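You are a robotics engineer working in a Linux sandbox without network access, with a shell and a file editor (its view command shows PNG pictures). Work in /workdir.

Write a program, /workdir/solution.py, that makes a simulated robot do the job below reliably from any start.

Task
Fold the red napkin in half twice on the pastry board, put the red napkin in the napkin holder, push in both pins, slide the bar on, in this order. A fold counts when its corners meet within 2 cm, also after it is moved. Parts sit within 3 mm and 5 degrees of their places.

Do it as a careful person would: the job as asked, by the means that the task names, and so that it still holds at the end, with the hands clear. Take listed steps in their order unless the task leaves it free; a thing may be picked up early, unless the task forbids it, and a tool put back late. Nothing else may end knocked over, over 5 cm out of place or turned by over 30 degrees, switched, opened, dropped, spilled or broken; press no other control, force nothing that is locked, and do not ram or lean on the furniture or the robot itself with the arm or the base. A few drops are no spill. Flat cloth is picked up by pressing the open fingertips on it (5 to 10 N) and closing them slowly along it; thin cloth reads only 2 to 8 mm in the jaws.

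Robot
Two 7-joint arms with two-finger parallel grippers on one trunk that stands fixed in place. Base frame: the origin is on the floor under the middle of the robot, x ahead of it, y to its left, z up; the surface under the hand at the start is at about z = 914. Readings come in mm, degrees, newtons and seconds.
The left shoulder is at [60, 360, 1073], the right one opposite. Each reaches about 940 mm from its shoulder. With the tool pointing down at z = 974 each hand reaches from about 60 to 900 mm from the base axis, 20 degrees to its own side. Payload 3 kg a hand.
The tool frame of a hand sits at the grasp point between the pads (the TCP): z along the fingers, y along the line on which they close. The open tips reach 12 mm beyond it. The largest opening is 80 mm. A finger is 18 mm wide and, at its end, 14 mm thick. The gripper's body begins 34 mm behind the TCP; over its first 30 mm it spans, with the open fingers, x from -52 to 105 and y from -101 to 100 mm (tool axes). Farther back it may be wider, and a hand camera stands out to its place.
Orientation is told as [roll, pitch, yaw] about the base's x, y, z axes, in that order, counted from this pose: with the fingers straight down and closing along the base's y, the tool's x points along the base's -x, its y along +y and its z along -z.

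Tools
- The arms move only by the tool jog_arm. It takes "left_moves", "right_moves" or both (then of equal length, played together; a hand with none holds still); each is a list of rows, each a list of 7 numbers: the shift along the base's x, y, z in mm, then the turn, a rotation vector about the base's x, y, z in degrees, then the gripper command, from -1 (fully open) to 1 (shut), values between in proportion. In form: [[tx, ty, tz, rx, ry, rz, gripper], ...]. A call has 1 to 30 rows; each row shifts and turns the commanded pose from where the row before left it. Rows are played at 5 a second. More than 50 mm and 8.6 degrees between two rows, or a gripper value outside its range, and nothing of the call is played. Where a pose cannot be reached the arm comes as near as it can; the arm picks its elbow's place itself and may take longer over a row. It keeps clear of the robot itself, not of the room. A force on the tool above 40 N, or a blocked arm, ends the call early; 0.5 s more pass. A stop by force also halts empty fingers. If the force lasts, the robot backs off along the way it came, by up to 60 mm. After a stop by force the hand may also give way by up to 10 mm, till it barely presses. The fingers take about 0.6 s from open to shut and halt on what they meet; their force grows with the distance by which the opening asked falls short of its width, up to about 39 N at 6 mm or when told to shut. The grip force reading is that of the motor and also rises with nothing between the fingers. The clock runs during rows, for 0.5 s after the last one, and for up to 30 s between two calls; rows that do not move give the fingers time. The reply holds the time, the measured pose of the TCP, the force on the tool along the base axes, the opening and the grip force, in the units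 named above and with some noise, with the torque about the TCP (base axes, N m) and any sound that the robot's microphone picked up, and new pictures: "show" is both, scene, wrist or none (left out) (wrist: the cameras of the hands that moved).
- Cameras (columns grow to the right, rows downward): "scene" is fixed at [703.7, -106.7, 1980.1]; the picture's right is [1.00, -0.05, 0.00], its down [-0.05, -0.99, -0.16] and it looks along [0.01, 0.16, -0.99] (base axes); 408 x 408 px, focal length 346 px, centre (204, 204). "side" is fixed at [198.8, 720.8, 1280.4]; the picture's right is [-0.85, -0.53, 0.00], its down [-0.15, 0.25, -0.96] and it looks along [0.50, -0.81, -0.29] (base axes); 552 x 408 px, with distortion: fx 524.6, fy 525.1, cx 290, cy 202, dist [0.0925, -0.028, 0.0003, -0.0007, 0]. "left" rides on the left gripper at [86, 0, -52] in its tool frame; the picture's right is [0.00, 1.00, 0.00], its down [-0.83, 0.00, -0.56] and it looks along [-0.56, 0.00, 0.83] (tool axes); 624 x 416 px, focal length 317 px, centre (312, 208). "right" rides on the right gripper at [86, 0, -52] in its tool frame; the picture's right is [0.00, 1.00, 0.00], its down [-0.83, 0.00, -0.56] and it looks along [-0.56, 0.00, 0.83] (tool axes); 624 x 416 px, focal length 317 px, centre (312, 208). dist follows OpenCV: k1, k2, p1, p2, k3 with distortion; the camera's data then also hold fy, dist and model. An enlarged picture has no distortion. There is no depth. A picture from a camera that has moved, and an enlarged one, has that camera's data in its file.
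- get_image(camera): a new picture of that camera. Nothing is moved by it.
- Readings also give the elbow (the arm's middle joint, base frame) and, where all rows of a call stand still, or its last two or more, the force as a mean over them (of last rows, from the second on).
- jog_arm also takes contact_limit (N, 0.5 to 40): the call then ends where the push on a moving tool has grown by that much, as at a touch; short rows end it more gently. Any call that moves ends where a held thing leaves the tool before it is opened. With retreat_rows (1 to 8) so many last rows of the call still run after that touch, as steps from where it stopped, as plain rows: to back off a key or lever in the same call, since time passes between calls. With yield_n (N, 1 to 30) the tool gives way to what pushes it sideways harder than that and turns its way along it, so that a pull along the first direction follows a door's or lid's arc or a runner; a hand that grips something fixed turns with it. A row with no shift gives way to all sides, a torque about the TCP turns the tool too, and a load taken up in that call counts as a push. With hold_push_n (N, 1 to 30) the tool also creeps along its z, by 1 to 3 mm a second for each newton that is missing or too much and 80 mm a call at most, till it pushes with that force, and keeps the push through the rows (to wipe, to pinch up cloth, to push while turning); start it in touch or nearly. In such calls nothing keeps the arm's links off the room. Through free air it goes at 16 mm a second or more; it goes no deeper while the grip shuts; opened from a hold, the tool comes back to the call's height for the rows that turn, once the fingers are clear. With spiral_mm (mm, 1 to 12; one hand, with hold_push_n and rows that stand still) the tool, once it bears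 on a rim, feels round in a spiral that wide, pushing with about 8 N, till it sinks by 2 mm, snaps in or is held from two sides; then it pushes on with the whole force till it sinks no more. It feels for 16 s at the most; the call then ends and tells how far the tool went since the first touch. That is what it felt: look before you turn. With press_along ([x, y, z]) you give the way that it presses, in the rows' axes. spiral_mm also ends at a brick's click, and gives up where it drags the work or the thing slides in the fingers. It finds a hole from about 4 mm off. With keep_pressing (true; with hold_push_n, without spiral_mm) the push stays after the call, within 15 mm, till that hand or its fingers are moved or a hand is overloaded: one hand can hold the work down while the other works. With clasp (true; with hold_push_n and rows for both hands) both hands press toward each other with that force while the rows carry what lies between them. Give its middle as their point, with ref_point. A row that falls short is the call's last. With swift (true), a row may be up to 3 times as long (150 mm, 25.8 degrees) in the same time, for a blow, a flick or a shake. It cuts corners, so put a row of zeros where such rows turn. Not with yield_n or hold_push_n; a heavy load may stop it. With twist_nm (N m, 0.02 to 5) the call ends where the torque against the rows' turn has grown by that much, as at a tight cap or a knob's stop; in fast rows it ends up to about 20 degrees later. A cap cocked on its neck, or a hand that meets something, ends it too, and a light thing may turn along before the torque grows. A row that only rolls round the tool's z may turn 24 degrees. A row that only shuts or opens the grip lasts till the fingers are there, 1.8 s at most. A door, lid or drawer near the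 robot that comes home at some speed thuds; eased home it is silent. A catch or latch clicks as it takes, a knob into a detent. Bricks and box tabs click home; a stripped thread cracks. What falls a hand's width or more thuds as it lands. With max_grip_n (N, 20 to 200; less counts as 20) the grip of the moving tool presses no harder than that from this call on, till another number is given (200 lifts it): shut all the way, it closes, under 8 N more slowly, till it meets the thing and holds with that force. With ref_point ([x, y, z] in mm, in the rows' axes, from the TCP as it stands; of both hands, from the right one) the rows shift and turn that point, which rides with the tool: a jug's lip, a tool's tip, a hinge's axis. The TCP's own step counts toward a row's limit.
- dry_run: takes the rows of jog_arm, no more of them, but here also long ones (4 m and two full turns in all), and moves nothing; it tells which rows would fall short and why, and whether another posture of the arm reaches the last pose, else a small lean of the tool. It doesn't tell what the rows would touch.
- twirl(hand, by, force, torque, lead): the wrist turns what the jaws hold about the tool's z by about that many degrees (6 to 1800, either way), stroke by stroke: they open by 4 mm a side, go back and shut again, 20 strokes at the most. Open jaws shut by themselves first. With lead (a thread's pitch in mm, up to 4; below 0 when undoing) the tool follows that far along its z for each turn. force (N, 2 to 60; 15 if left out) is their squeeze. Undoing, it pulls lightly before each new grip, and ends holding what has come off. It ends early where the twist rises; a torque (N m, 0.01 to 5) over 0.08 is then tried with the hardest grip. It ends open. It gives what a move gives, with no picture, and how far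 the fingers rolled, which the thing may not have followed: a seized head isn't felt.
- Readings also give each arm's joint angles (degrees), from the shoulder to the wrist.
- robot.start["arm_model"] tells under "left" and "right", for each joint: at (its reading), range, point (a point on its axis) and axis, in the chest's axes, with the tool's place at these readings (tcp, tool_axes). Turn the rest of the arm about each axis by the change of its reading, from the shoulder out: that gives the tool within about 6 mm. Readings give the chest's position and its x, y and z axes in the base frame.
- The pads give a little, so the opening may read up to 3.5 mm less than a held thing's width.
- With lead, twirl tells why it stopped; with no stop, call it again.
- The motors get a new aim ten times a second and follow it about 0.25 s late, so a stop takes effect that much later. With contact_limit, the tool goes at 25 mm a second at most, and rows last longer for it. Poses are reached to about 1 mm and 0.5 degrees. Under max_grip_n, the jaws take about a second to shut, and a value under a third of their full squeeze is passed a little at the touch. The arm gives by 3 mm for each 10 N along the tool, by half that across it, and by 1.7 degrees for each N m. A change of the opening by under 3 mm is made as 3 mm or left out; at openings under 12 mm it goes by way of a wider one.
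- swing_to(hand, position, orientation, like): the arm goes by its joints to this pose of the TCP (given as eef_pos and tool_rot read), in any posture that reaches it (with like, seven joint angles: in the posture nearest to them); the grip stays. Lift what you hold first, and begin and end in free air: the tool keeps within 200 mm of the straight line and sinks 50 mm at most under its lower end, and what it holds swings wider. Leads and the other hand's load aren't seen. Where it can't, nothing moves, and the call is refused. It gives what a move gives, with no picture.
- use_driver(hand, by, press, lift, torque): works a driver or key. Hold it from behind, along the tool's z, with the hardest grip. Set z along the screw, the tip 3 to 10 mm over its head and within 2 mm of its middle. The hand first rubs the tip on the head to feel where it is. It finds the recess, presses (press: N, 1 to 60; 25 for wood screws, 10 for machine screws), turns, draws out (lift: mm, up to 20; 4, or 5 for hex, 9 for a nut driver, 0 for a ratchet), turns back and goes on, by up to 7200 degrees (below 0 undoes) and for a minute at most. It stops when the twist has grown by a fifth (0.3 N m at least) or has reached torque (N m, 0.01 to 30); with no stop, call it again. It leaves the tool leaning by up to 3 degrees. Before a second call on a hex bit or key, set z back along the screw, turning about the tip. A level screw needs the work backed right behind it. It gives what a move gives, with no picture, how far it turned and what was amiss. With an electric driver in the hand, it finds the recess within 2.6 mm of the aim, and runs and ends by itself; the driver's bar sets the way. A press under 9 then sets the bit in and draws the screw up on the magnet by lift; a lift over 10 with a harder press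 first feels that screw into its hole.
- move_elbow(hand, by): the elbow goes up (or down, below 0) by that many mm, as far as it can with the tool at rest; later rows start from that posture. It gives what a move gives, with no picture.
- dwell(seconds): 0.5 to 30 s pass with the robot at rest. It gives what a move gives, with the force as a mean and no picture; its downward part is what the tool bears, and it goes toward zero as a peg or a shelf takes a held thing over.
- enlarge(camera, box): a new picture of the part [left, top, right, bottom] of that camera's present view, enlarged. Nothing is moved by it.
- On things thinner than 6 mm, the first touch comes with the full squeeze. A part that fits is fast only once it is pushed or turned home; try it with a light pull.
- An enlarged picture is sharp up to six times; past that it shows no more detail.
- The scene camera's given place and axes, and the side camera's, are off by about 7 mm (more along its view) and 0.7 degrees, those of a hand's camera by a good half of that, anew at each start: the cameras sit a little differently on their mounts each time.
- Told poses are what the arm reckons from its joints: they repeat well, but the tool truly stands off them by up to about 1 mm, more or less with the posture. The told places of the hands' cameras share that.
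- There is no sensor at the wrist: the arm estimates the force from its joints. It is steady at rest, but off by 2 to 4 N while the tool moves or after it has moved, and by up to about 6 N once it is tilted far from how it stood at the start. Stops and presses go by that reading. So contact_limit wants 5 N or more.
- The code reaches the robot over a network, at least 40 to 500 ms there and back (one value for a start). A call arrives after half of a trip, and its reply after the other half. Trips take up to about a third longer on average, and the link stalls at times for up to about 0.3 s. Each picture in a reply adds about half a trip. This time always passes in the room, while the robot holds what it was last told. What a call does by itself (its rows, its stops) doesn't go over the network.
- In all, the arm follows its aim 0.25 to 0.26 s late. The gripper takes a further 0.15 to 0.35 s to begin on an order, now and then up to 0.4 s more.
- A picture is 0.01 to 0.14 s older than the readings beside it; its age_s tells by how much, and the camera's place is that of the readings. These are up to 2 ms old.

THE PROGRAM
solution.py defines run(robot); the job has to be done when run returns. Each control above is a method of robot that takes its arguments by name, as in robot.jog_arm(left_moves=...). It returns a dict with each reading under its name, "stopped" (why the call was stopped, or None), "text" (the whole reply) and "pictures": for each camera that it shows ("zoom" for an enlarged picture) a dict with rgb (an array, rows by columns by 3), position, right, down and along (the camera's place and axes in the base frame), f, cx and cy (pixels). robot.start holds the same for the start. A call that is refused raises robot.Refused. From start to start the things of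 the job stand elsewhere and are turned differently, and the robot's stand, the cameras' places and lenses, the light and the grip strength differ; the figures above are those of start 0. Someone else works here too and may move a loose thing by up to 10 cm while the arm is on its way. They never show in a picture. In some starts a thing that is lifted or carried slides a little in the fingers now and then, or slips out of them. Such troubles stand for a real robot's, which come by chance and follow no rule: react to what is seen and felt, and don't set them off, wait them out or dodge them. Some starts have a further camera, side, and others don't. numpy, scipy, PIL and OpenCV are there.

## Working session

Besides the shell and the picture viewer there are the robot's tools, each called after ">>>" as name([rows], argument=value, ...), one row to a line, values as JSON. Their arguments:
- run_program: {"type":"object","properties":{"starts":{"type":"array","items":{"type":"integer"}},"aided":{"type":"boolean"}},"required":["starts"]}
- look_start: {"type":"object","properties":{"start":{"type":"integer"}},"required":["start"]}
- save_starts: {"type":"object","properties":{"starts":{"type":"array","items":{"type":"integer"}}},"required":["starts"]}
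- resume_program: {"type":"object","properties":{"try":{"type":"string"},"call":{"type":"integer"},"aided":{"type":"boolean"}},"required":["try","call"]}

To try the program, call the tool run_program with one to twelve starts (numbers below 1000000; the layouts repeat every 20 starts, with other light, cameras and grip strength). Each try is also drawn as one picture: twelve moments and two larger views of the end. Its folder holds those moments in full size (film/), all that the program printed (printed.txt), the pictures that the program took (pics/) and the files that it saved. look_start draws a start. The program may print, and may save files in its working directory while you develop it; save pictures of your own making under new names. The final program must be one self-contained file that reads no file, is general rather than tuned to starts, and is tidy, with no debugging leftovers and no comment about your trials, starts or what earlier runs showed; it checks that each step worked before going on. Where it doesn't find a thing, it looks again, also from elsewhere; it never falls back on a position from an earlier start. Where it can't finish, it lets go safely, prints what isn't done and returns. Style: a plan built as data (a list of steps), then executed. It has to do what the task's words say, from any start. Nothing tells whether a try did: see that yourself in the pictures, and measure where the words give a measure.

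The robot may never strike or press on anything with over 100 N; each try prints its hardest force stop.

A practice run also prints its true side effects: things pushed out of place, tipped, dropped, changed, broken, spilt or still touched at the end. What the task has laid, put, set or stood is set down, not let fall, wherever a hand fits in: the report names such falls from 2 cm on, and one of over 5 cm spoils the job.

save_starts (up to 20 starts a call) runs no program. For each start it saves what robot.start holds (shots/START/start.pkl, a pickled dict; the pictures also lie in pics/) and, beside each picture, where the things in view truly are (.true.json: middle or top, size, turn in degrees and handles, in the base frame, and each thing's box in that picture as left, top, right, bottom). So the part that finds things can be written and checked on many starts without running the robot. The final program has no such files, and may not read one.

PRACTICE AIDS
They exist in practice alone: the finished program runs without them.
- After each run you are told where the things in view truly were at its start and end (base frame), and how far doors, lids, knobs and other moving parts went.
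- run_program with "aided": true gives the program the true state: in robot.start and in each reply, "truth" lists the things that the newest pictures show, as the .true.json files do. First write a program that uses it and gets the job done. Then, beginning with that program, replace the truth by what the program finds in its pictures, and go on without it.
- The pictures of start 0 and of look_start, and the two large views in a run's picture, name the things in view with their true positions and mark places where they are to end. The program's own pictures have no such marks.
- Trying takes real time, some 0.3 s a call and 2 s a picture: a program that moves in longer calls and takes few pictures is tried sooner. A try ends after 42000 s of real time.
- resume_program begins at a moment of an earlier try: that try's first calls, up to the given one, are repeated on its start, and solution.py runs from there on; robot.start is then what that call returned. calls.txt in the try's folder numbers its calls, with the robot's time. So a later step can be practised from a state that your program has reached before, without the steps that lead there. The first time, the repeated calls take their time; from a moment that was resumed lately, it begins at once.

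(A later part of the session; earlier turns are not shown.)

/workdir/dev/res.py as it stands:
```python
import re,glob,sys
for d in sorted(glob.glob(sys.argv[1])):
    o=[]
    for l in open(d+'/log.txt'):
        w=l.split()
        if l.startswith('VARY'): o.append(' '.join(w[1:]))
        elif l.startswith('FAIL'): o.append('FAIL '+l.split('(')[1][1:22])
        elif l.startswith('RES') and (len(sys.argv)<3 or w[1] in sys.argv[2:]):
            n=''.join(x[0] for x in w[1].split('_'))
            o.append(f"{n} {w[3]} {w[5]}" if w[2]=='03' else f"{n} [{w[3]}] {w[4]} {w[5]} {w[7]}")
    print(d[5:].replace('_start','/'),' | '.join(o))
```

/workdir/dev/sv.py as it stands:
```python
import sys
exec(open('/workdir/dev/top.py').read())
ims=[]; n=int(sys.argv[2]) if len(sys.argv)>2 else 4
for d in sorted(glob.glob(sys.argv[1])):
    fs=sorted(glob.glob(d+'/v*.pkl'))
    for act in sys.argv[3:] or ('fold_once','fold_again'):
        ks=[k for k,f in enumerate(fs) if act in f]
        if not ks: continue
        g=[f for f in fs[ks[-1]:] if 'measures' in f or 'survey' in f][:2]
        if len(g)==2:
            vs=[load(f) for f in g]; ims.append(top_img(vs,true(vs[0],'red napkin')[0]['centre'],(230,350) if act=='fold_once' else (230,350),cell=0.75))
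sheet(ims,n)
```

>>> run_program(starts=[20,21,23,26,27,29,31,33,34,35,37,39], aided=true)

```text
start 20: the program ran to its end; ended at 100 s after 67 calls; force stops 0; side effects: none; picture: runs/026_start20/film.png
truly, at the start (base frame, mm): red napkin middle [755.0, 17.0, 927.0], its own corners [[606.0, 157.0, 915.0], [612.0, -124.0, 915.0], [905.0, -128.0, 927.0], [900.0, 166.0, 927.0]], 97% lying open; pastry board top [809.0, 14.0, 926.0], turned -89.0 degrees; napkin holder top [690.0, -300.0, 922.0], turned 0.0 degrees; weight bar middle [666.0, 314.0, 923.0], turned -3.0 degrees; brass pin middle [647.0, 370.0, 946.0], turned -92.0 degrees; brass pin middle [697.0, 368.0, 946.0], turned -92.0 degrees; napkin holder middle [690.0, -300.0, 927.0], turned 0.0 degrees; bottle stopper middle [661.0, 253.0, 924.0], turned -174.0 degrees; pin block middle [672.0, 369.0, 924.0], turned -2.0 degrees; pastry board middle [809.0, 14.0, 920.0], turned -89.0 degrees; cutlery drawer middle [736.0, -255.0, 786.0], slid to 0.0 (shut 0.0, open 380.0)
truly, at the end (base frame, mm): red napkin middle [689.0, -286.0, 926.0], its own corners [[759.0, -207.0, 923.0], [665.0, -311.0, 926.0], [750.0, -213.0, 942.0], [763.0, -211.0, 923.0]], 25% lying open; pastry board top [809.0, 15.0, 926.0], turned -89.0 degrees; napkin holder top [690.0, -300.0, 922.0], turned 0.0 degrees; weight bar middle [666.0, 314.0, 923.0], turned -3.0 degrees; brass pin middle [647.0, 370.0, 946.0], turned -92.0 degrees; brass pin middle [697.0, 368.0, 946.0], turned -92.0 degrees; napkin holder middle [690.0, -300.0, 927.0], turned 0.0 degrees; pin block middle [672.0, 369.0, 924.0], turned -2.0 degrees; bottle stopper middle [661.0, 253.0, 924.0], turned -174.0 degrees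; cutlery drawer middle [736.0, -255.0, 786.0], slid to 0.0 (shut 0.0, open 380.0); towel drawer middle [737.0, 172.0, 787.0], slid to 0.0 (shut 0.0, open 380.0); pastry board middle [809.0, 15.0, 920.0], turned -89.0 degrees; wrap drawer middle [740.0, 527.0, 789.0], slid to 0.0 (shut 0.0, open 380.0); tea towel middle [960.0, 501.0, 917.0], its own corners [[793.0, 615.0, 915.0], [795.0, 611.0, 917.0], [802.0, 612.0, 918.0], [807.0, 612.0, 920.0]], 27% lying open
truly, parts that move: cutlery drawer slides from 0 (shut) to 380 (open) mm: 0 at the start, 0 to 0 on the way, 0 at the end; towel drawer slides from 0 (shut) to 380 (open) mm: 0 at the start, 0 to 0 on the way, 0 at the end; wrap drawer slides from 0 (shut) to 380 (open) mm: 0 at the start, 0 to 0 on the way, 0 at the end
Done.

start 21: the program ran to its end; ended at 101 s after 66 calls; force stops 0; side effects: none; picture: runs/026_start21/film.png
truly, at the start (base frame, mm): red napkin middle [717.0, -50.0, 925.0], its own corners [[574.0, 98.0, 915.0], [568.0, -184.0, 915.0], [860.0, -201.0, 927.0], [869.0, 93.0, 927.0]], 97% lying open; pastry board top [807.0, -32.0, 926.0], turned -87.0 degrees; napkin holder top [690.0, -350.0, 922.0], turned 0.0 degrees; weight bar middle [697.0, 270.0, 923.0], turned 7.0 degrees; brass pin middle [674.0, 371.0, 946.0], turned -110.0 degrees; brass pin middle [721.0, 354.0, 946.0], turned -110.0 degrees; bottle stopper middle [661.0, 203.0, 924.0], turned -174.0 degrees; pin block middle [697.0, 363.0, 924.0], turned -20.0 degrees; napkin holder middle [690.0, -350.0, 927.0], turned 0.0 degrees; pastry board middle [807.0, -32.0, 920.0], turned -87.0 degrees; towel drawer middle [737.0, 122.0, 787.0], slid to 0.0 (shut 0.0, open 380.0); cutlery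 drawer middle [736.0, -305.0, 786.0], slid to 0.0 (shut 0.0, open 380.0)
truly, at the end (base frame, mm): red napkin middle [691.0, -337.0, 926.0], its own corners [[761.0, -249.0, 923.0], [760.0, -296.0, 931.0], [752.0, -268.0, 927.0], [766.0, -261.0, 924.0]], 27% lying open; pastry board top [807.0, -31.0, 926.0], turned -87.0 degrees; napkin holder top [690.0, -350.0, 922.0], turned 0.0 degrees; weight bar middle [697.0, 270.0, 923.0], turned 7.0 degrees; brass pin middle [674.0, 371.0, 946.0], turned -110.0 degrees; brass pin middle [721.0, 354.0, 946.0], turned -110.0 degrees; napkin holder middle [690.0, -350.0, 927.0], turned 0.0 degrees; pin block middle [697.0, 363.0, 924.0], turned -20.0 degrees; bottle stopper middle [661.0, 203.0, 924.0], turned -174.0 degrees; pastry board middle [807.0, -31.0, 920.0], turned -87.0 degrees; tea towel middle [960.0, 451.0, 917.0], its own corners [[793.0, 565.0, 915.0], [795.0, 561.0, 917.0], [802.0, 562.0, 918.0], [807.0, 562.0, 920.0]], 27% lying open
truly, parts that move: towel drawer slides from 0 (shut) to 380 (open) mm: 0 at the start, 0 to 0 on the way, 0 at the end; cutlery drawer slides from 0 (shut) to 380 (open) mm: 0 at the start, 0 to 0 on the way, 0 at the end; wrap drawer slides from 0 (shut) to 380 (open) mm: 0 at the start, 0 to 0 on the way, 0 at the end
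Done.

start 23: the program ran to its end; ended at 95 s after 63 calls; force stops 0; side effects: none; picture: runs/026_start23/film.png
truly, at the start (base frame, mm): red napkin middle [757.0, 26.0, 928.0], its own corners [[609.0, 171.0, 927.0], [607.0, -110.0, 927.0], [903.0, -122.0, 927.0], [907.0, 171.0, 927.0]], 98% lying open; pastry board top [743.0, 17.0, 926.0], turned -89.0 degrees; napkin holder top [690.0, -300.0, 922.0], turned 0.0 degrees; weight bar middle [683.0, 329.0, 923.0], turned -3.0 degrees; brass pin middle [636.0, 402.0, 946.0], turned -103.0 degrees; brass pin middle [685.0, 391.0, 946.0], turned -103.0 degrees; pin block middle [661.0, 397.0, 924.0], turned -13.0 degrees; bottle stopper middle [661.0, 254.0, 924.0], turned -174.0 degrees; napkin holder middle [690.0, -300.0, 927.0], turned 0.0 degrees; pastry board middle [743.0, 17.0, 920.0], turned -89.0 degrees
truly, at the end (base frame, mm): red napkin middle [695.0, -291.0, 926.0], its own corners [[766.0, -212.0, 923.0], [682.0, -326.0, 926.0], [764.0, -215.0, 928.0], [769.0, -218.0, 924.0]], 26% lying open; pastry board top [743.0, 18.0, 926.0], turned -89.0 degrees; napkin holder top [690.0, -300.0, 922.0], turned 0.0 degrees; weight bar middle [683.0, 329.0, 923.0], turned -3.0 degrees; brass pin middle [636.0, 402.0, 946.0], turned -103.0 degrees; brass pin middle [685.0, 391.0, 946.0], turned -103.0 degrees; napkin holder middle [690.0, -300.0, 927.0], turned 0.0 degrees; pin block middle [661.0, 397.0, 924.0], turned -13.0 degrees; bottle stopper middle [661.0, 254.0, 924.0], turned -174.0 degrees; cutlery drawer middle [736.0, -255.0, 786.0], slid to 0.0 (shut 0.0, open 380.0); pastry board middle [743.0, 18.0, 920.0], turned -89.0 degrees; towel drawer middle [737.0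, 172.0, 787.0], slid to 0.0 (shut 0.0, open 380.0); wrap drawer middle [740.0, 527.0, 789.0], slid to 0.0 (shut 0.0, open 380.0); tea towel middle [960.0, 502.0, 917.0], its own corners [[793.0, 616.0, 915.0], [795.0, 611.0, 917.0], [802.0, 612.0, 918.0], [806.0, 612.0, 920.0]], 27% lying open
truly, parts that move: cutlery drawer slides from 0 (shut) to 380 (open) mm: 0 at the start, 0 to 0 on the way, 0 at the end; towel drawer slides from 0 (shut) to 380 (open) mm: 0 at the start, 0 to 0 on the way, 0 at the end; wrap drawer slides from 0 (shut) to 380 (open) mm: 0 at the start, 0 to 0 on the way, 0 at the end
Done.

start 26: the program ran to its end; ended at 90 s after 69 calls; force stops 0; side effects: none; picture: runs/026_start26/film.png
truly, at the start (base frame, mm): red napkin middle [724.0, -9.0, 926.0], its own corners [[575.0, 132.0, 915.0], [579.0, -149.0, 915.0], [873.0, -154.0, 927.0], [870.0, 140.0, 927.0]], 97% lying open; pastry board top [807.0, -38.0, 926.0], turned -90.0 degrees; napkin holder top [690.0, -350.0, 922.0], turned 0.0 degrees; weight bar middle [669.0, 257.0, 923.0], turned 4.0 degrees; brass pin middle [705.0, 327.0, 946.0], turned -57.0 degrees; brass pin middle [747.0, 354.0, 946.0], turned -57.0 degrees; bottle stopper middle [661.0, 203.0, 924.0], turned -174.0 degrees; napkin holder middle [690.0, -350.0, 927.0], turned 0.0 degrees; pin block middle [726.0, 341.0, 924.0], turned 33.0 degrees; pastry board middle [807.0, -38.0, 920.0], turned -90.0 degrees; cutlery drawer middle [736.0, -305.0, 786.0], slid to 0.0 (shut 0.0, open 380.0)
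truly, at the end (base frame, mm): red napkin middle [689.0, -339.0, 926.0], its own corners [[761.0, -263.0, 923.0], [760.0, -287.0, 926.0], [750.0, -263.0, 933.0], [765.0, -269.0, 924.0]], 25% lying open; pastry board top [807.0, -37.0, 926.0], turned -90.0 degrees; napkin holder top [690.0, -350.0, 922.0], turned 0.0 degrees; weight bar middle [669.0, 257.0, 923.0], turned 4.0 degrees; brass pin middle [705.0, 327.0, 946.0], turned -57.0 degrees; brass pin middle [747.0, 354.0, 946.0], turned -57.0 degrees; napkin holder middle [690.0, -350.0, 927.0], turned 0.0 degrees; pin block middle [726.0, 341.0, 924.0], turned 33.0 degrees; bottle stopper middle [661.0, 203.0, 924.0], turned -174.0 degrees; cutlery drawer middle [736.0, -305.0, 786.0], slid to 0.0 (shut 0.0, open 380.0); wrap drawer middle [740.0, 477.0, 789.0], slid to 0.0 (shut 0.0, open 380.0); pastry board middle [807.0, -37.0, 920.0], turned -90.0 degrees; towel drawer middle [737.0, 122.0, 787.0], slid to 0.0 (shut 0.0, open 380.0); tea towel middle [960.0, 451.0, 917.0], its own corners [[793.0, 565.0, 915.0], [795.0, 561.0, 917.0], [802.0, 562.0, 918.0], [807.0, 562.0, 920.0]], 27% lying open
truly, parts that move: cutlery drawer slides from 0 (shut) to 380 (open) mm: 0 at the start, 0 to 0 on the way, 0 at the end; towel drawer slides from 0 (shut) to 380 (open) mm: 0 at the start, 0 to 0 on the way, 0 at the end; wrap drawer slides from 0 (shut) to 380 (open) mm: 0 at the start, 0 to 0 on the way, 0 at the end
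Done.

start 27: the program ran to its end; ended at 99 s after 64 calls; force stops 0; side effects: none; picture: runs/026_start27/film.png
truly, at the start (base frame, mm): red napkin middle [752.0, -31.0, 927.0], its own corners [[602.0, 110.0, 920.0], [606.0, -171.0, 927.0], [902.0, -176.0, 927.0], [898.0, 118.0, 927.0]], 98% lying open; pastry board top [784.0, -22.0, 926.0], turned -93.0 degrees; napkin holder top [690.0, -350.0, 922.0], turned 0.0 degrees; weight bar middle [572.0, 313.0, 923.0], turned 88.0 degrees; brass pin middle [673.0, 274.0, 946.0], turned -74.0 degrees; brass pin middle [721.0, 288.0, 946.0], turned -74.0 degrees; bottle stopper middle [661.0, 203.0, 924.0], turned -174.0 degrees; pin block middle [697.0, 281.0, 924.0], turned 16.0 degrees; napkin holder middle [690.0, -350.0, 927.0], turned 0.0 degrees
truly, at the end (base frame, mm): red napkin middle [691.0, -336.0, 926.0], its own corners [[759.0, -253.0, 923.0], [721.0, -350.0, 925.0], [753.0, -259.0, 927.0], [763.0, -263.0, 924.0]], 26% lying open; pastry board top [785.0, -21.0, 926.0], turned -94.0 degrees; napkin holder top [690.0, -350.0, 922.0], turned 0.0 degrees; weight bar middle [572.0, 313.0, 923.0], turned 88.0 degrees; brass pin middle [673.0, 274.0, 946.0], turned -74.0 degrees; brass pin middle [721.0, 288.0, 946.0], turned -74.0 degrees; napkin holder middle [690.0, -350.0, 927.0], turned 0.0 degrees; pin block middle [697.0, 281.0, 924.0], turned 16.0 degrees; bottle stopper middle [661.0, 203.0, 924.0], turned -174.0 degrees; cutlery drawer middle [736.0, -305.0, 786.0], slid to 0.0 (shut 0.0, open 380.0); wrap drawer middle [740.0, 477.0, 789.0], slid to 0.0 (shut 0.0, open 380.0); pastry board middle [785.0, -21.0, 920.0], turned -94.0 degrees; towel drawer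 middle [737.0, 122.0, 787.0], slid to 0.0 (shut 0.0, open 380.0); tea towel middle [960.0, 451.0, 917.0], its own corners [[793.0, 565.0, 915.0], [795.0, 561.0, 917.0], [802.0, 562.0, 918.0], [807.0, 562.0, 920.0]], 27% lying open
truly, parts that move: cutlery drawer slides from 0 (shut) to 380 (open) mm: 0 at the start, 0 to 0 on the way, 0 at the end; towel drawer slides from 0 (shut) to 380 (open) mm: 0 at the start, 0 to 0 on the way, 0 at the end; wrap drawer slides from 0 (shut) to 380 (open) mm: 0 at the start, 0 to 0 on the way, 0 at the end
Done.

start 29: the program ran to its end; ended at 74 s after 64 calls; force stops 0; side effects: none; picture: runs/026_start29/film.png
truly, at the start (base frame, mm): red napkin middle [746.0, 9.0, 928.0], its own corners [[603.0, 159.0, 927.0], [591.0, -122.0, 927.0], [887.0, -144.0, 927.0], [901.0, 149.0, 926.0]], 98% lying open; pastry board top [714.0, 13.0, 926.0], turned -91.0 degrees; napkin holder top [690.0, -300.0, 922.0], turned 0.0 degrees; weight bar middle [822.0, 307.0, 923.0], turned 4.0 degrees; brass pin middle [677.0, 406.0, 946.0], turned -117.0 degrees; brass pin middle [722.0, 383.0, 946.0], turned -117.0 degrees; bottle stopper middle [661.0, 253.0, 924.0], turned -174.0 degrees; pin block middle [699.0, 394.0, 924.0], turned -27.0 degrees; napkin holder middle [690.0, -300.0, 927.0], turned 0.0 degrees; pastry board middle [714.0, 13.0, 920.0], turned -91.0 degrees
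truly, at the end (base frame, mm): red napkin middle [682.0, 52.0, 929.0], its own corners [[749.0, 146.0, 927.0], [671.0, 5.0, 931.0], [747.0, 115.0, 931.0], [753.0, 143.0, 927.0]], 29% lying open; pastry board top [714.0, 13.0, 926.0], turned -91.0 degrees; napkin holder top [690.0, -300.0, 922.0], turned 0.0 degrees; weight bar middle [822.0, 307.0, 923.0], turned 4.0 degrees; brass pin middle [677.0, 406.0, 946.0], turned -117.0 degrees; brass pin middle [722.0, 383.0, 946.0], turned -117.0 degrees; pastry board middle [714.0, 13.0, 920.0], turned -91.0 degrees; bottle stopper middle [661.0, 253.0, 924.0], turned -174.0 degrees; napkin holder middle [690.0, -300.0, 927.0], turned 0.0 degrees; pin block middle [699.0, 394.0, 924.0], turned -27.0 degrees; towel drawer middle [737.0, 172.0, 787.0], slid to 0.0 (shut 0.0, open 380.0); cutlery drawer middle [736.0, -255.0, 786.0], slid to 0.0 (shut 0.0, open 380.0)
truly, parts that move: cutlery drawer slides from 0 (shut) to 380 (open) mm: 0 at the start, 0 to 0 on the way, 0 at the end; towel drawer slides from 0 (shut) to 380 (open) mm: 0 at the start, 0 to 0 on the way, 0 at the end; wrap drawer slides from 0 (shut) to 380 (open) mm: 0 at the start, 0 to 0 on the way, 0 at the end
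fold the napkin in half again: the napkin does not lie folded in half
fold the napkin in half again: the napkin does not lie folded in half
Not done: fold the napkin in half again; put the napkin in the holder

start 31: the program ran to its end; ended at 96 s after 64 calls; force stops 0; side effects: none; picture: runs/026_start31/film.png
truly, at the start (base frame, mm): red napkin middle [728.0, 9.0, 928.0], its own corners [[563.0, 133.0, 927.0], [596.0, -146.0, 927.0], [892.0, -120.0, 927.0], [858.0, 172.0, 927.0]], 98% lying open; pastry board top [736.0, 25.0, 926.0], turned -88.0 degrees; napkin holder top [690.0, -300.0, 922.0], turned 0.0 degrees; weight bar middle [727.0, 319.0, 923.0], turned 6.0 degrees; brass pin middle [599.0, 405.0, 946.0], turned -109.0 degrees; brass pin middle [647.0, 388.0, 946.0], turned -109.0 degrees; napkin holder middle [690.0, -300.0, 927.0], turned 0.0 degrees; pin block middle [623.0, 396.0, 924.0], turned -19.0 degrees; bottle stopper middle [661.0, 253.0, 924.0], turned -174.0 degrees; pastry board middle [736.0, 25.0, 920.0], turned -88.0 degrees; cutlery drawer middle [736.0, -255.0, 786.0], slid to 0.0 (shut 0.0, open 380.0)
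truly, at the end (base frame, mm): red napkin middle [688.0, 66.0, 930.0], its own corners [[746.0, 168.0, 927.0], [795.0, 0.0, 928.0], [736.0, 160.0, 931.0], [752.0, 156.0, 928.0]], 34% lying open; pastry board top [736.0, 25.0, 926.0], turned -88.0 degrees; napkin holder top [690.0, -300.0, 922.0], turned 0.0 degrees; weight bar middle [727.0, 319.0, 923.0], turned 6.0 degrees; brass pin middle [599.0, 405.0, 946.0], turned -109.0 degrees; brass pin middle [647.0, 388.0, 946.0], turned -109.0 degrees; pastry board middle [736.0, 25.0, 920.0], turned -88.0 degrees; bottle stopper middle [661.0, 253.0, 924.0], turned -174.0 degrees; napkin holder middle [690.0, -300.0, 927.0], turned 0.0 degrees; pin block middle [623.0, 396.0, 924.0], turned -19.0 degrees; towel drawer middle [737.0, 172.0, 787.0], slid to 0.0 (shut 0.0, open 380.0); cutlery drawer middle [736.0, -255.0, 786.0], slid to 0.0 (shut 0.0, open 380.0)
truly, parts that move: cutlery drawer slides from 0 (shut) to 380 (open) mm: 0 at the start, 0 to 0 on the way, 0 at the end; towel drawer slides from 0 (shut) to 380 (open) mm: 0 at the start, 0 to 0 on the way, 0 at the end; wrap drawer slides from 0 (shut) to 380 (open) mm: 0 at the start, 0 to 0 on the way, 0 at the end
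fold the napkin in half again: the napkin does not lie folded in half
fold the napkin in half again: the napkin does not lie folded in half
Not done: fold the napkin in half again; put the napkin in the holder

start 33: the program ran to its end; ended at 88 s after 63 calls; force stops 0; side effects: none; picture: runs/026_start33/film.png
truly, at the start (base frame, mm): red napkin middle [744.0, -12.0, 928.0], its own corners [[596.0, 133.0, 927.0], [593.0, -148.0, 927.0], [889.0, -161.0, 927.0], [894.0, 132.0, 927.0]], 99% lying open; pastry board top [763.0, -20.0, 926.0], turned -87.0 degrees; napkin holder top [690.0, -350.0, 922.0], turned 0.0 degrees; weight bar middle [701.0, 270.0, 923.0], turned 5.0 degrees; brass pin middle [646.0, 379.0, 946.0], turned -100.0 degrees; brass pin middle [696.0, 371.0, 946.0], turned -100.0 degrees; bottle stopper middle [661.0, 203.0, 924.0], turned -174.0 degrees; pin block middle [671.0, 375.0, 924.0], turned -10.0 degrees; napkin holder middle [690.0, -350.0, 927.0], turned 0.0 degrees; pastry board middle [763.0, -20.0, 920.0], turned -87.0 degrees
truly, at the end (base frame, mm): red napkin middle [691.0, -333.0, 927.0], its own corners [[759.0, -252.0, 923.0], [721.0, -347.0, 925.0], [754.0, -257.0, 931.0], [763.0, -261.0, 924.0]], 25% lying open; pastry board top [764.0, -20.0, 926.0], turned -87.0 degrees; napkin holder top [690.0, -350.0, 922.0], turned 0.0 degrees; weight bar middle [701.0, 270.0, 923.0], turned 5.0 degrees; brass pin middle [646.0, 379.0, 946.0], turned -100.0 degrees; brass pin middle [696.0, 371.0, 946.0], turned -100.0 degrees; napkin holder middle [690.0, -350.0, 927.0], turned 0.0 degrees; pin block middle [671.0, 375.0, 924.0], turned -10.0 degrees; bottle stopper middle [661.0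, 203.0, 924.0], turned -174.0 degrees; pastry board middle [764.0, -20.0, 920.0], turned -87.0 degrees; tea towel middle [960.0, 451.0, 917.0], its own corners [[793.0, 565.0, 915.0], [795.0, 561.0, 917.0], [802.0, 562.0, 918.0], [807.0, 562.0, 920.0]], 27% lying open
truly, parts that move: towel drawer slides from 0 (shut) to 380 (open) mm: 0 at the start, 0 to 0 on the way, 0 at the end; cutlery drawer slides from 0 (shut) to 380 (open) mm: 0 at the start, 0 to 0 on the way, 0 at the end; wrap drawer slides from 0 (shut) to 380 (open) mm: 0 at the start, 0 to 0 on the way, 0 at the end
Done.

start 34: the program ran to its end; ended at 102 s after 66 calls; force stops 0; side effects: none; picture: runs/026_start34/film.png
truly, at the start (base frame, mm): red napkin middle [747.0, -16.0, 926.0], its own corners [[592.0, 119.0, 915.0], [615.0, -165.0, 915.0], [903.0, -152.0, 927.0], [886.0, 140.0, 927.0]], 96% lying open; pastry board top [817.0, -31.0, 926.0], turned -89.0 degrees; napkin holder top [690.0, -350.0, 922.0], turned 0.0 degrees; weight bar middle [666.0, 273.0, 923.0], turned 1.0 degrees; brass pin middle [682.0, 367.0, 946.0], turned -108.0 degrees; brass pin middle [730.0, 351.0, 946.0], turned -108.0 degrees; bottle stopper middle [661.0, 203.0, 924.0], turned -174.0 degrees; pin block middle [706.0, 359.0, 924.0], turned -18.0 degrees; napkin holder middle [690.0, -350.0, 927.0], turned 0.0 degrees
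truly, at the end (base frame, mm): red napkin middle [693.0, -341.0, 927.0], its own corners [[763.0, -250.0, 923.0], [670.0, -365.0, 926.0], [753.0, -271.0, 927.0], [767.0, -258.0, 924.0]], 27% lying open; pastry board top [817.0, -31.0, 926.0], turned -89.0 degrees; napkin holder top [690.0, -350.0, 922.0], turned 0.0 degrees; weight bar middle [666.0, 273.0, 923.0], turned 1.0 degrees; brass pin middle [682.0, 367.0, 946.0], turned -108.0 degrees; brass pin middle [730.0, 351.0, 946.0], turned -108.0 degrees; napkin holder middle [690.0, -350.0, 927.0], turned 0.0 degrees; pin block middle [706.0, 359.0, 924.0], turned -18.0 degrees; bottle stopper middle [661.0, 203.0, 924.0], turned -174.0 degrees; pastry board middle [817.0, -31.0, 920.0], turned -89.0 degrees; tea towel middle [960.0, 451.0, 917.0], its own corners [[793.0, 565.0, 915.0], [795.0, 561.0, 917.0], [802.0, 562.0, 918.0], [807.0, 562.0, 920.0]], 27% lying open
truly, parts that move: cutlery drawer slides from 0 (shut) to 380 (open) mm: 0 at the start, 0 to 0 on the way, 0 at the end; towel drawer slides from 0 (shut) to 380 (open) mm: 0 at the start, 0 to 0 on the way, 0 at the end; wrap drawer slides from 0 (shut) to 380 (open) mm: 0 at the start, 0 to 0 on the way, 0 at the end
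Done.

start 35: the program ran to its end; ended at 88 s after 64 calls; force stops 0; side effects: none; picture: runs/026_start35/film.png
truly, at the start (base frame, mm): red napkin middle [731.0, 3.0, 928.0], its own corners [[590.0, 155.0, 927.0], [574.0, -126.0, 927.0], [869.0, -153.0, 927.0], [888.0, 140.0, 927.0]], 97% lying open; pastry board top [754.0, 20.0, 926.0], turned -90.0 degrees; napkin holder top [690.0, -300.0, 922.0], turned 0.0 degrees; weight bar middle [713.0, 332.0, 923.0], turned -2.0 degrees; brass pin middle [668.0, 390.0, 946.0], turned -91.0 degrees; brass pin middle [718.0, 389.0, 946.0], turned -91.0 degrees; napkin holder middle [690.0, -300.0, 927.0], turned 0.0 degrees; bottle stopper middle [661.0, 253.0, 924.0], turned -174.0 degrees; pastry board middle [754.0, 20.0, 920.0], turned -90.0 degrees; pin block middle [693.0, 390.0, 924.0], turned -1.0 degrees; cutlery drawer middle [736.0, -255.0, 786.0], slid to 0.0 (shut 0.0, open 380.0); towel drawer middle [737.0, 172.0, 787.0], slid to 0.0 (shut 0.0, open 380.0)
truly, at the end (base frame, mm): red napkin middle [690.0, -291.0, 926.0], its own corners [[760.0, -211.0, 923.0], [690.0, -305.0, 926.0], [757.0, -215.0, 927.0], [763.0, -218.0, 924.0]], 25% lying open; pastry board top [754.0, 20.0, 926.0], turned -90.0 degrees; napkin holder top [690.0, -300.0, 922.0], turned 0.0 degrees; weight bar middle [713.0, 332.0, 923.0], turned -2.0 degrees; brass pin middle [668.0, 390.0, 946.0], turned -91.0 degrees; brass pin middle [718.0, 389.0, 946.0], turned -91.0 degrees; napkin holder middle [690.0, -300.0, 927.0], turned 0.0 degrees; bottle stopper middle [661.0, 253.0, 924.0], turned -174.0 degrees; pin block middle [693.0, 390.0, 924.0], turned -1.0 degrees; cutlery drawer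 middle [736.0, -255.0, 786.0], slid to 0.0 (shut 0.0, open 380.0); towel drawer middle [737.0, 172.0, 787.0], slid to 0.0 (shut 0.0, open 380.0); pastry board middle [754.0, 20.0, 920.0], turned -90.0 degrees; wrap drawer middle [740.0, 527.0, 789.0], slid to 0.0 (shut 0.0, open 380.0); tea towel middle [960.0, 501.0, 917.0], its own corners [[793.0, 615.0, 915.0], [795.0, 611.0, 917.0], [802.0, 612.0, 918.0], [807.0, 612.0, 920.0]], 27% lying open
truly, parts that move: cutlery drawer slides from 0 (shut) to 380 (open) mm: 0 at the start, 0 to 0 on the way, 0 at the end; towel drawer slides from 0 (shut) to 380 (open) mm: 0 at the start, 0 to 0 on the way, 0 at the end; wrap drawer slides from 0 (shut) to 380 (open) mm: 0 at the start, 0 to 0 on the way, 0 at the end
Done.

start 37: the program ran to its end; ended at 102 s after 67 calls; force stops 0; side effects: none; picture: runs/026_start37/film.png
truly, at the start (base frame, mm): red napkin middle [758.0, 42.0, 927.0], its own corners [[606.0, 182.0, 927.0], [612.0, -99.0, 927.0], [908.0, -103.0, 927.0], [904.0, 191.0, 927.0]], 98% lying open; pastry board top [742.0, 14.0, 926.0], turned -91.0 degrees; napkin holder top [690.0, -300.0, 922.0], turned 0.0 degrees; weight bar middle [728.0, 302.0, 923.0], turned 1.0 degrees; brass pin middle [608.0, 382.0, 946.0], turned -66.0 degrees; brass pin middle [654.0, 402.0, 946.0], turned -66.0 degrees; bottle stopper middle [661.0, 253.0, 924.0], turned -174.0 degrees; napkin holder middle [690.0, -300.0, 927.0], turned 0.0 degrees; pin block middle [631.0, 392.0, 924.0], turned 24.0 degrees; pastry board middle [742.0, 14.0, 920.0], turned -91.0 degrees
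truly, at the end (base frame, mm): red napkin middle [692.0, -293.0, 927.0], its own corners [[770.0, -235.0, 923.0], [703.0, -307.0, 925.0], [762.0, -212.0, 930.0], [771.0, -237.0, 923.0]], 25% lying open; pastry board top [743.0, 15.0, 926.0], turned -92.0 degrees; napkin holder top [690.0, -300.0, 922.0], turned 0.0 degrees; weight bar middle [728.0, 302.0, 923.0], turned 1.0 degrees; brass pin middle [608.0, 382.0, 946.0], turned -66.0 degrees; brass pin middle [654.0, 402.0, 946.0], turned -66.0 degrees; napkin holder middle [690.0, -300.0, 927.0], turned 0.0 degrees; pin block middle [631.0, 392.0, 924.0], turned 24.0 degrees; bottle stopper middle [661.0, 253.0, 924.0], turned -174.0 degrees; cutlery drawer middle [736.0, -255.0, 786.0], slid to 0.0 (shut 0.0, open 380.0); pastry board middle [743.0, 15.0, 920.0], turned -92.0 degrees; towel drawer middle [737.0, 172.0, 787.0], slid to 0.0 (shut 0.0, open 380.0); wrap drawer middle [740.0, 527.0, 789.0], slid to 0.0 (shut 0.0, open 380.0); tea towel middle [960.0, 501.0, 917.0], its own corners [[793.0, 615.0, 915.0], [795.0, 611.0, 917.0], [802.0, 612.0, 918.0], [807.0, 612.0, 920.0]], 27% lying open
truly, parts that move: cutlery drawer slides from 0 (shut) to 380 (open) mm: 0 at the start, 0 to 0 on the way, 0 at the end; towel drawer slides from 0 (shut) to 380 (open) mm: 0 at the start, 0 to 0 on the way, 0 at the end; wrap drawer slides from 0 (shut) to 380 (open) mm: 0 at the start, 0 to 0 on the way, 0 at the end
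Done.

start 39: the program ran to its end; ended at 98 s after 64 calls; force stops 0; side effects: none; picture: runs/026_start39/film.png
truly, at the start (base frame, mm): red napkin middle [737.0, 0.0, 928.0], its own corners [[582.0, 137.0, 927.0], [593.0, -143.0, 927.0], [890.0, -142.0, 927.0], [880.0, 152.0, 927.0]], 98% lying open; pastry board top [768.0, 18.0, 926.0], turned -88.0 degrees; napkin holder top [690.0, -300.0, 922.0], turned 0.0 degrees; weight bar middle [676.0, 331.0, 923.0], turned -1.0 degrees; brass pin middle [695.0, 401.0, 946.0], turned -91.0 degrees; brass pin middle [745.0, 399.0, 946.0], turned -91.0 degrees; bottle stopper middle [661.0, 253.0, 924.0], turned -174.0 degrees; napkin holder middle [690.0, -300.0, 927.0], turned 0.0 degrees; pin block middle [720.0, 400.0, 924.0], turned -1.0 degrees; pastry board middle [768.0, 18.0, 920.0], turned -88.0 degrees; cutlery drawer middle [736.0, -255.0, 786.0], slid to 0.0 (shut 0.0, open 380.0)
truly, at the end (base frame, mm): red napkin middle [691.0, -293.0, 926.0], its own corners [[764.0, -216.0, 923.0], [676.0, -317.0, 925.0], [762.0, -218.0, 928.0], [768.0, -223.0, 924.0]], 26% lying open; pastry board top [769.0, 21.0, 926.0], turned -88.0 degrees; napkin holder top [690.0, -300.0, 922.0], turned 0.0 degrees; weight bar middle [676.0, 331.0, 923.0], turned -1.0 degrees; brass pin middle [695.0, 401.0, 946.0], turned -91.0 degrees; brass pin middle [745.0, 399.0, 946.0], turned -91.0 degrees; napkin holder middle [690.0, -300.0, 927.0], turned 0.0 degrees; bottle stopper middle [661.0, 253.0, 924.0], turned -174.0 degrees; pin block middle [720.0, 400.0, 924.0], turned -1.0 degrees; cutlery drawer middle [736.0, -255.0, 786.0], slid to 0.0 (shut 0.0, open 380.0); towel drawer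 middle [737.0, 172.0, 787.0], slid to 0.0 (shut 0.0, open 380.0); pastry board middle [769.0, 21.0, 920.0], turned -88.0 degrees; tea towel middle [960.0, 501.0, 917.0], its own corners [[793.0, 615.0, 915.0], [795.0, 611.0, 917.0], [802.0, 612.0, 918.0], [807.0, 612.0, 920.0]], 27% lying open
truly, parts that move: cutlery drawer slides from 0 (shut) to 380 (open) mm: 0 at the start, 0 to 0 on the way, 0 at the end; towel drawer slides from 0 (shut) to 380 (open) mm: 0 at the start, 0 to 0 on the way, 0 at the end; wrap drawer slides from 0 (shut) to 380 (open) mm: 0 at the start, 0 to 0 on the way, 0 at the end
Done.
```

```bash
cd /workdir; python3 dev/res.py 'runs/026*'; python3 dev/sv.py 'runs/026*' 4 fold_again
```

```text
026/20 25 18 0 | fo -3,3,0 -2,4,0 | fa -4,2,0 -83,-98,-20 | cn -4,4,0 -85,-98,-16
026/21 25 40 1 | fo -3,2,0 -3,3,0 | fa -4,2,0 -14,-103,-4 | cn [48] 9,19,-4 8,-28,4 14,7,-3
026/23 15 40 2 | fo -3,2,-1 -2,3,-1 | fa -3,2,0 -76,-109,-3 | cn -3,6,-1 -82,-111,-2
026/26 15 18 0 | fo -3,1,0 -4,2,0 | fa -2,2,0 -31,-95,-4 | cn [27] 11,0,-10 10,-24,-7 15,-6,-9
026/27 25 18 1 | fo -4,3,0 -3,4,0 | fa [96] 7,-10,-5 -37,-89,-3 10,-14,-5 | cn -4,10,-1 -32,-91,-2
026/29 25 40 2 | fo -3,1,-1 -3,3,0 | fa -4,3,0 -76,-110,0 | FAIL the napkin does not l | fa -4,3,0 -76,-110,0 | FAIL the napkin does not l | fa -4,3,0 -76,-110,0
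026/31 15 40 0 | fo -2,2,0 -3,3,-1 | fa -6,12,-1 59,-160,-3 | FAIL the napkin does not l | fa -6,12,-1 59,-160,-3 | FAIL the napkin does not l | fa -6,12,-1 59,-160,-3
026/33 15 18 1 | fo -4,2,0 -3,3,0 | fa [96] 8,-14,-4 -22,-93,-1 13,-19,-3 | cn -4,9,-1 -33,-90,-6
026/34 25 18 2 | fo -3,1,-1 -2,2,0 | fa -3,2,-1 -73,-122,3 | cn -4,8,-1 -83,-94,-1
026/35 25 40 0 | fo -3,1,0 -4,3,0 | fa -3,2,0 -71,-90,-1 | cn -3,7,-1 -67,-90,-1
026/37 15 40 1 | fo -3,1,0 -3,3,0 | fa -2,3,0 -43,-93,11 | cn -1,2,0 -59,-95,-5
026/39 15 18 2 | fo -3,1,0 -3,4,0 | fa -4,5,-1 -81,-103,-8 | cn -4,7,-1 -86,-99,-3
```

View /workdir/v/g.png

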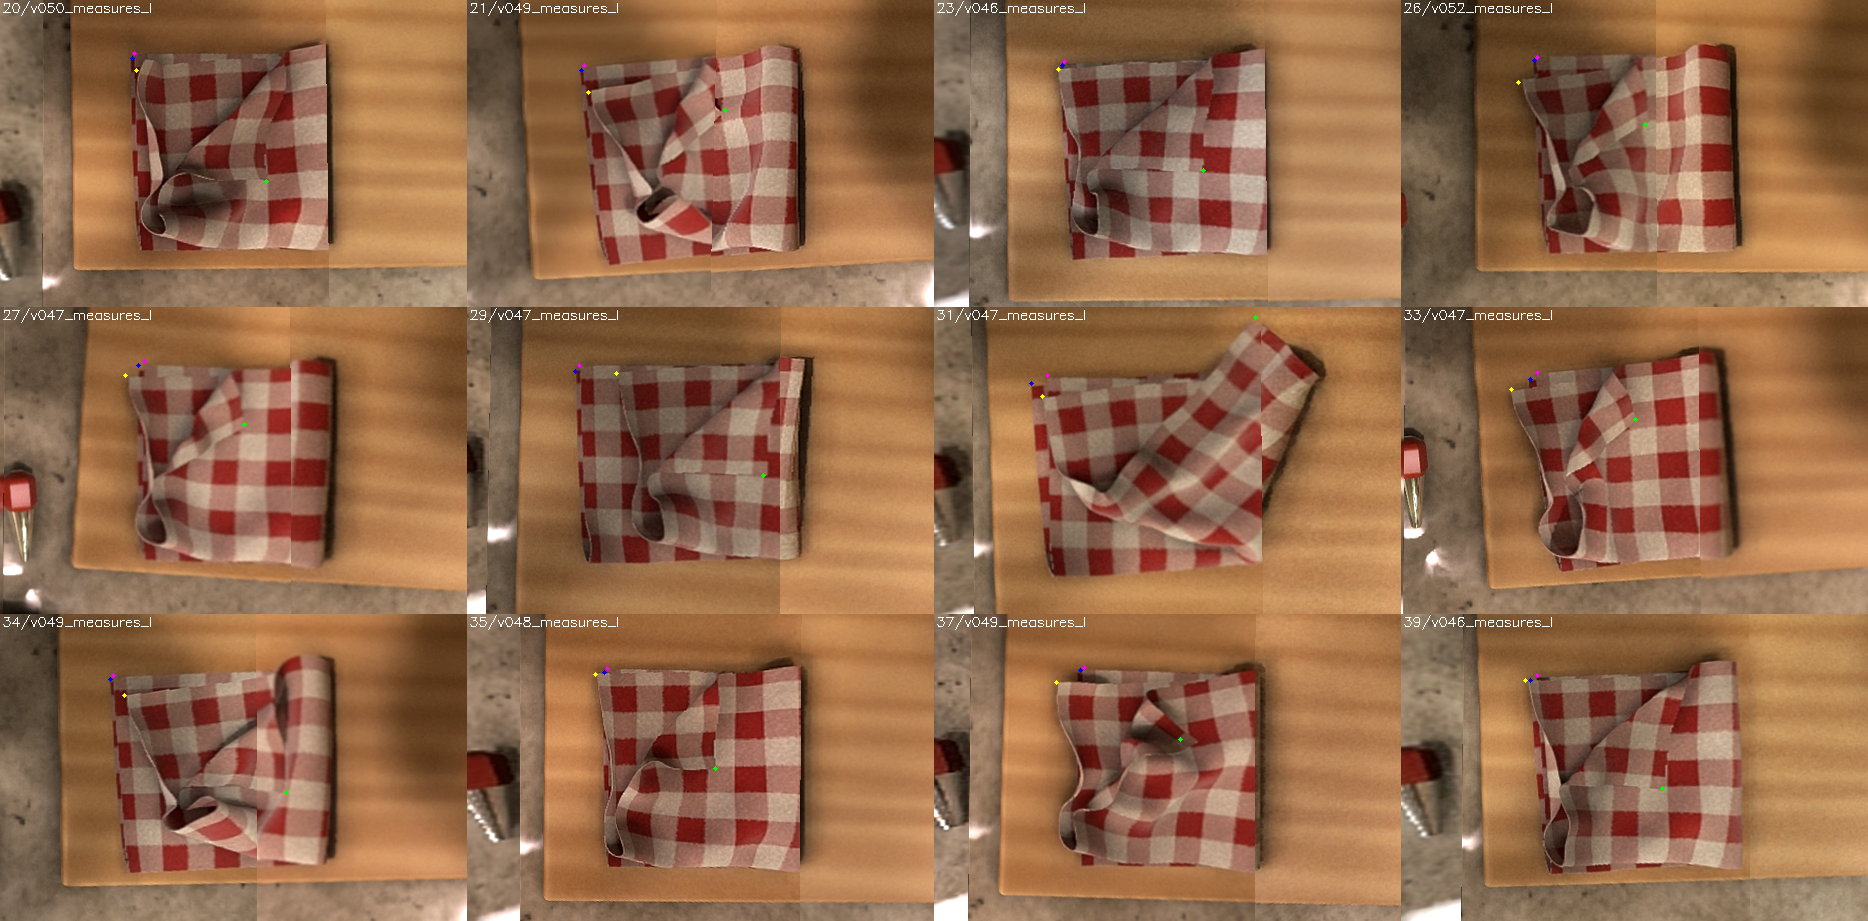

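```bash
cd /workdir && for r in 021_start23 021_start27 026_start23 026_start27 026_start29; do echo $r; sed -n '/ACT fold_again/,/RES fold_again/p' runs/$r/log.txt | grep -E "#|below|T red" | awk '/below/{f=1} f' | head -7| cut -c1-110; done; ls runs/026_start23/state* | tr '\n' ' '
```

```text
021_start23
    = edge_below [649.2, -133.2, 928.0]
  #42 t=47.8/3 | l 648.7,-119.9,944.2 r-2,0,-179 F-1.8,0.2,-2 g44.0  
  #43 t=49.1/8 | l 648.7,-119.6,939.4 r-2,0,-179 F-3.4,2.8,4.3 g43.8  
  #44 t=50.5/16 | l 649.2,-119.8,939.8 r-2,0,-179 F-1.3,0.6,5.6 g3.2  
  #45 t=51.7/17 | l 648.6,-119.6,954.7 r-2,0,-179 F-0.8,0.1,-0.1 g3.2  
  #46 t=53.0/18 | l 649.8,-119,995.4 r-2,0,-179 F-0.7,-1.9,-2.1 g3.2  
  #47 t=55.8/40 | l 649.2,-4.8,1048.7 r10,-0,-179 F-2.5,-1.2,-1.6 g3.2  
021_start27
    = edge_below [673.1, -166.2, 928.0]
  #54 t=70.2/4 | l 672.2,-153.1,945.2 r-2,8,176 F-1,0,0.4 g44.0  
  #55 t=71.5/9 | l 672.4,-153.1,939.6 r-2,8,176 F-1.8,0.6,2.6 g43.8  
  #56 t=72.5/12 | l 672.4,-153.1,939.5 r-2,8,176 F-2.7,2,5.5 g43.8  
  #57 t=73.5/12 | l 672.4,-153.1,939.4 r-2,8,176 F-3.1,2.2,6.7 g43.8  
  #58 t=75.2/25 | l 672.4,-153.5,939.8 r-2,8,176 F-0.3,-1.1,7.5 g3.4  
  #59 t=76.4/17 | l 672.1,-152.5,952.2 r-2,8,176 F-1.5,-2.1,0.3 g3.4  
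026_start23
    = end_below [684.7, -123.6, 938.0]
  #33 t=48.6/21 | l 685.3,-110.8,942.9 r-2,1,-179 F-1.9,0.9,-2.4 g44.0  
  #34 t=49.9/22 | l 685.1,-110.9,939.4 r-2,1,-179 F-3.4,2.1,4.4 g43.8  
  #35 t=55.7/111 | l 685.6,-110.2,940 r-2,1,-179 F-1.5,0.4,4.2 g2.8  
  #36 t=57.8/40 | l 684.8,-109.5,993.8 r-2,1,-179 F0,-0.7,-2.7 g2.8  
  #37 t=60.5/51 | l 682.7,4.1,1045.6 r4,-0,-179 F-1.5,-0.7,-1 g2.8  
      T red napkin 746,152,927 671,-19,965 744,-28,1042 749,150,928 top 1060.0 open 0.31
026_start27
    = end_below [692.6, -156.5, 938.0]
  #32 t=51.1/5 | l 691.2,-143.6,947.4 r-2,11,177 F-2,-0.2,0 g44.0  
  #33 t=52.4/19 | l 691.1,-143.7,940 r-2,11,177 F-2.2,0.3,1.4 g44.0  
  #34 t=53.4/23 | l 691.1,-143.7,939.9 r-2,11,177 F-3.5,1.7,4.8 g43.8  
  #35 t=54.4/17 | l 691.1,-143.7,939.8 r-2,11,177 F-4.3,2.4,6.4 g43.8  
  #36 t=56.1/30 | l 691.5,-144,940.3 r-2,11,177 F-0.3,-0.6,6.6 g2.4  
  #37 t=58.3/43 | l 693.8,-142.9,996 r-2,11,177 F-0.9,-1.9,-0.2 g2.2  
026_start29
    = end_below [680.3, -127.8, 938.0]
  #33 t=42.8/5 | l 680.5,-113.9,944.7 r-2,1,179 F1.8,-0.8,2 g43.8  
  #34 t=44.1/15 | l 680.3,-114.3,940 r-2,1,179 F-1.2,2.3,6.9 g43.8  
  #35 t=44.9/21 | l 680.3,-114.4,939.9 r-2,1,179 F-1.6,3.1,8.3 g43.4  
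  #36 t=46.4/37 | l 680.9,-114.7,940.3 r-2,2,178 F1,-0.1,7.3 g2.4  
  #37 t=48.4/56 | l 680.2,-114.3,995 r-2,1,178 F0.8,0,0.1 g2.4  
  #38 t=51.1/50 | l 683.2,-1,1048 r8,0,179 F1.5,-1.5,-0.8 g2.4  
runs/026_start23/state_0.pkl runs/026_start23/state_12.pkl runs/026_start23/state_15.pkl runs/026_start23/state_27.pkl runs/026_start23/state_30.pkl runs/026_start23/state_44.pkl runs/026_start23/state_47.pkl runs/026_start23/state_49.pkl 
```

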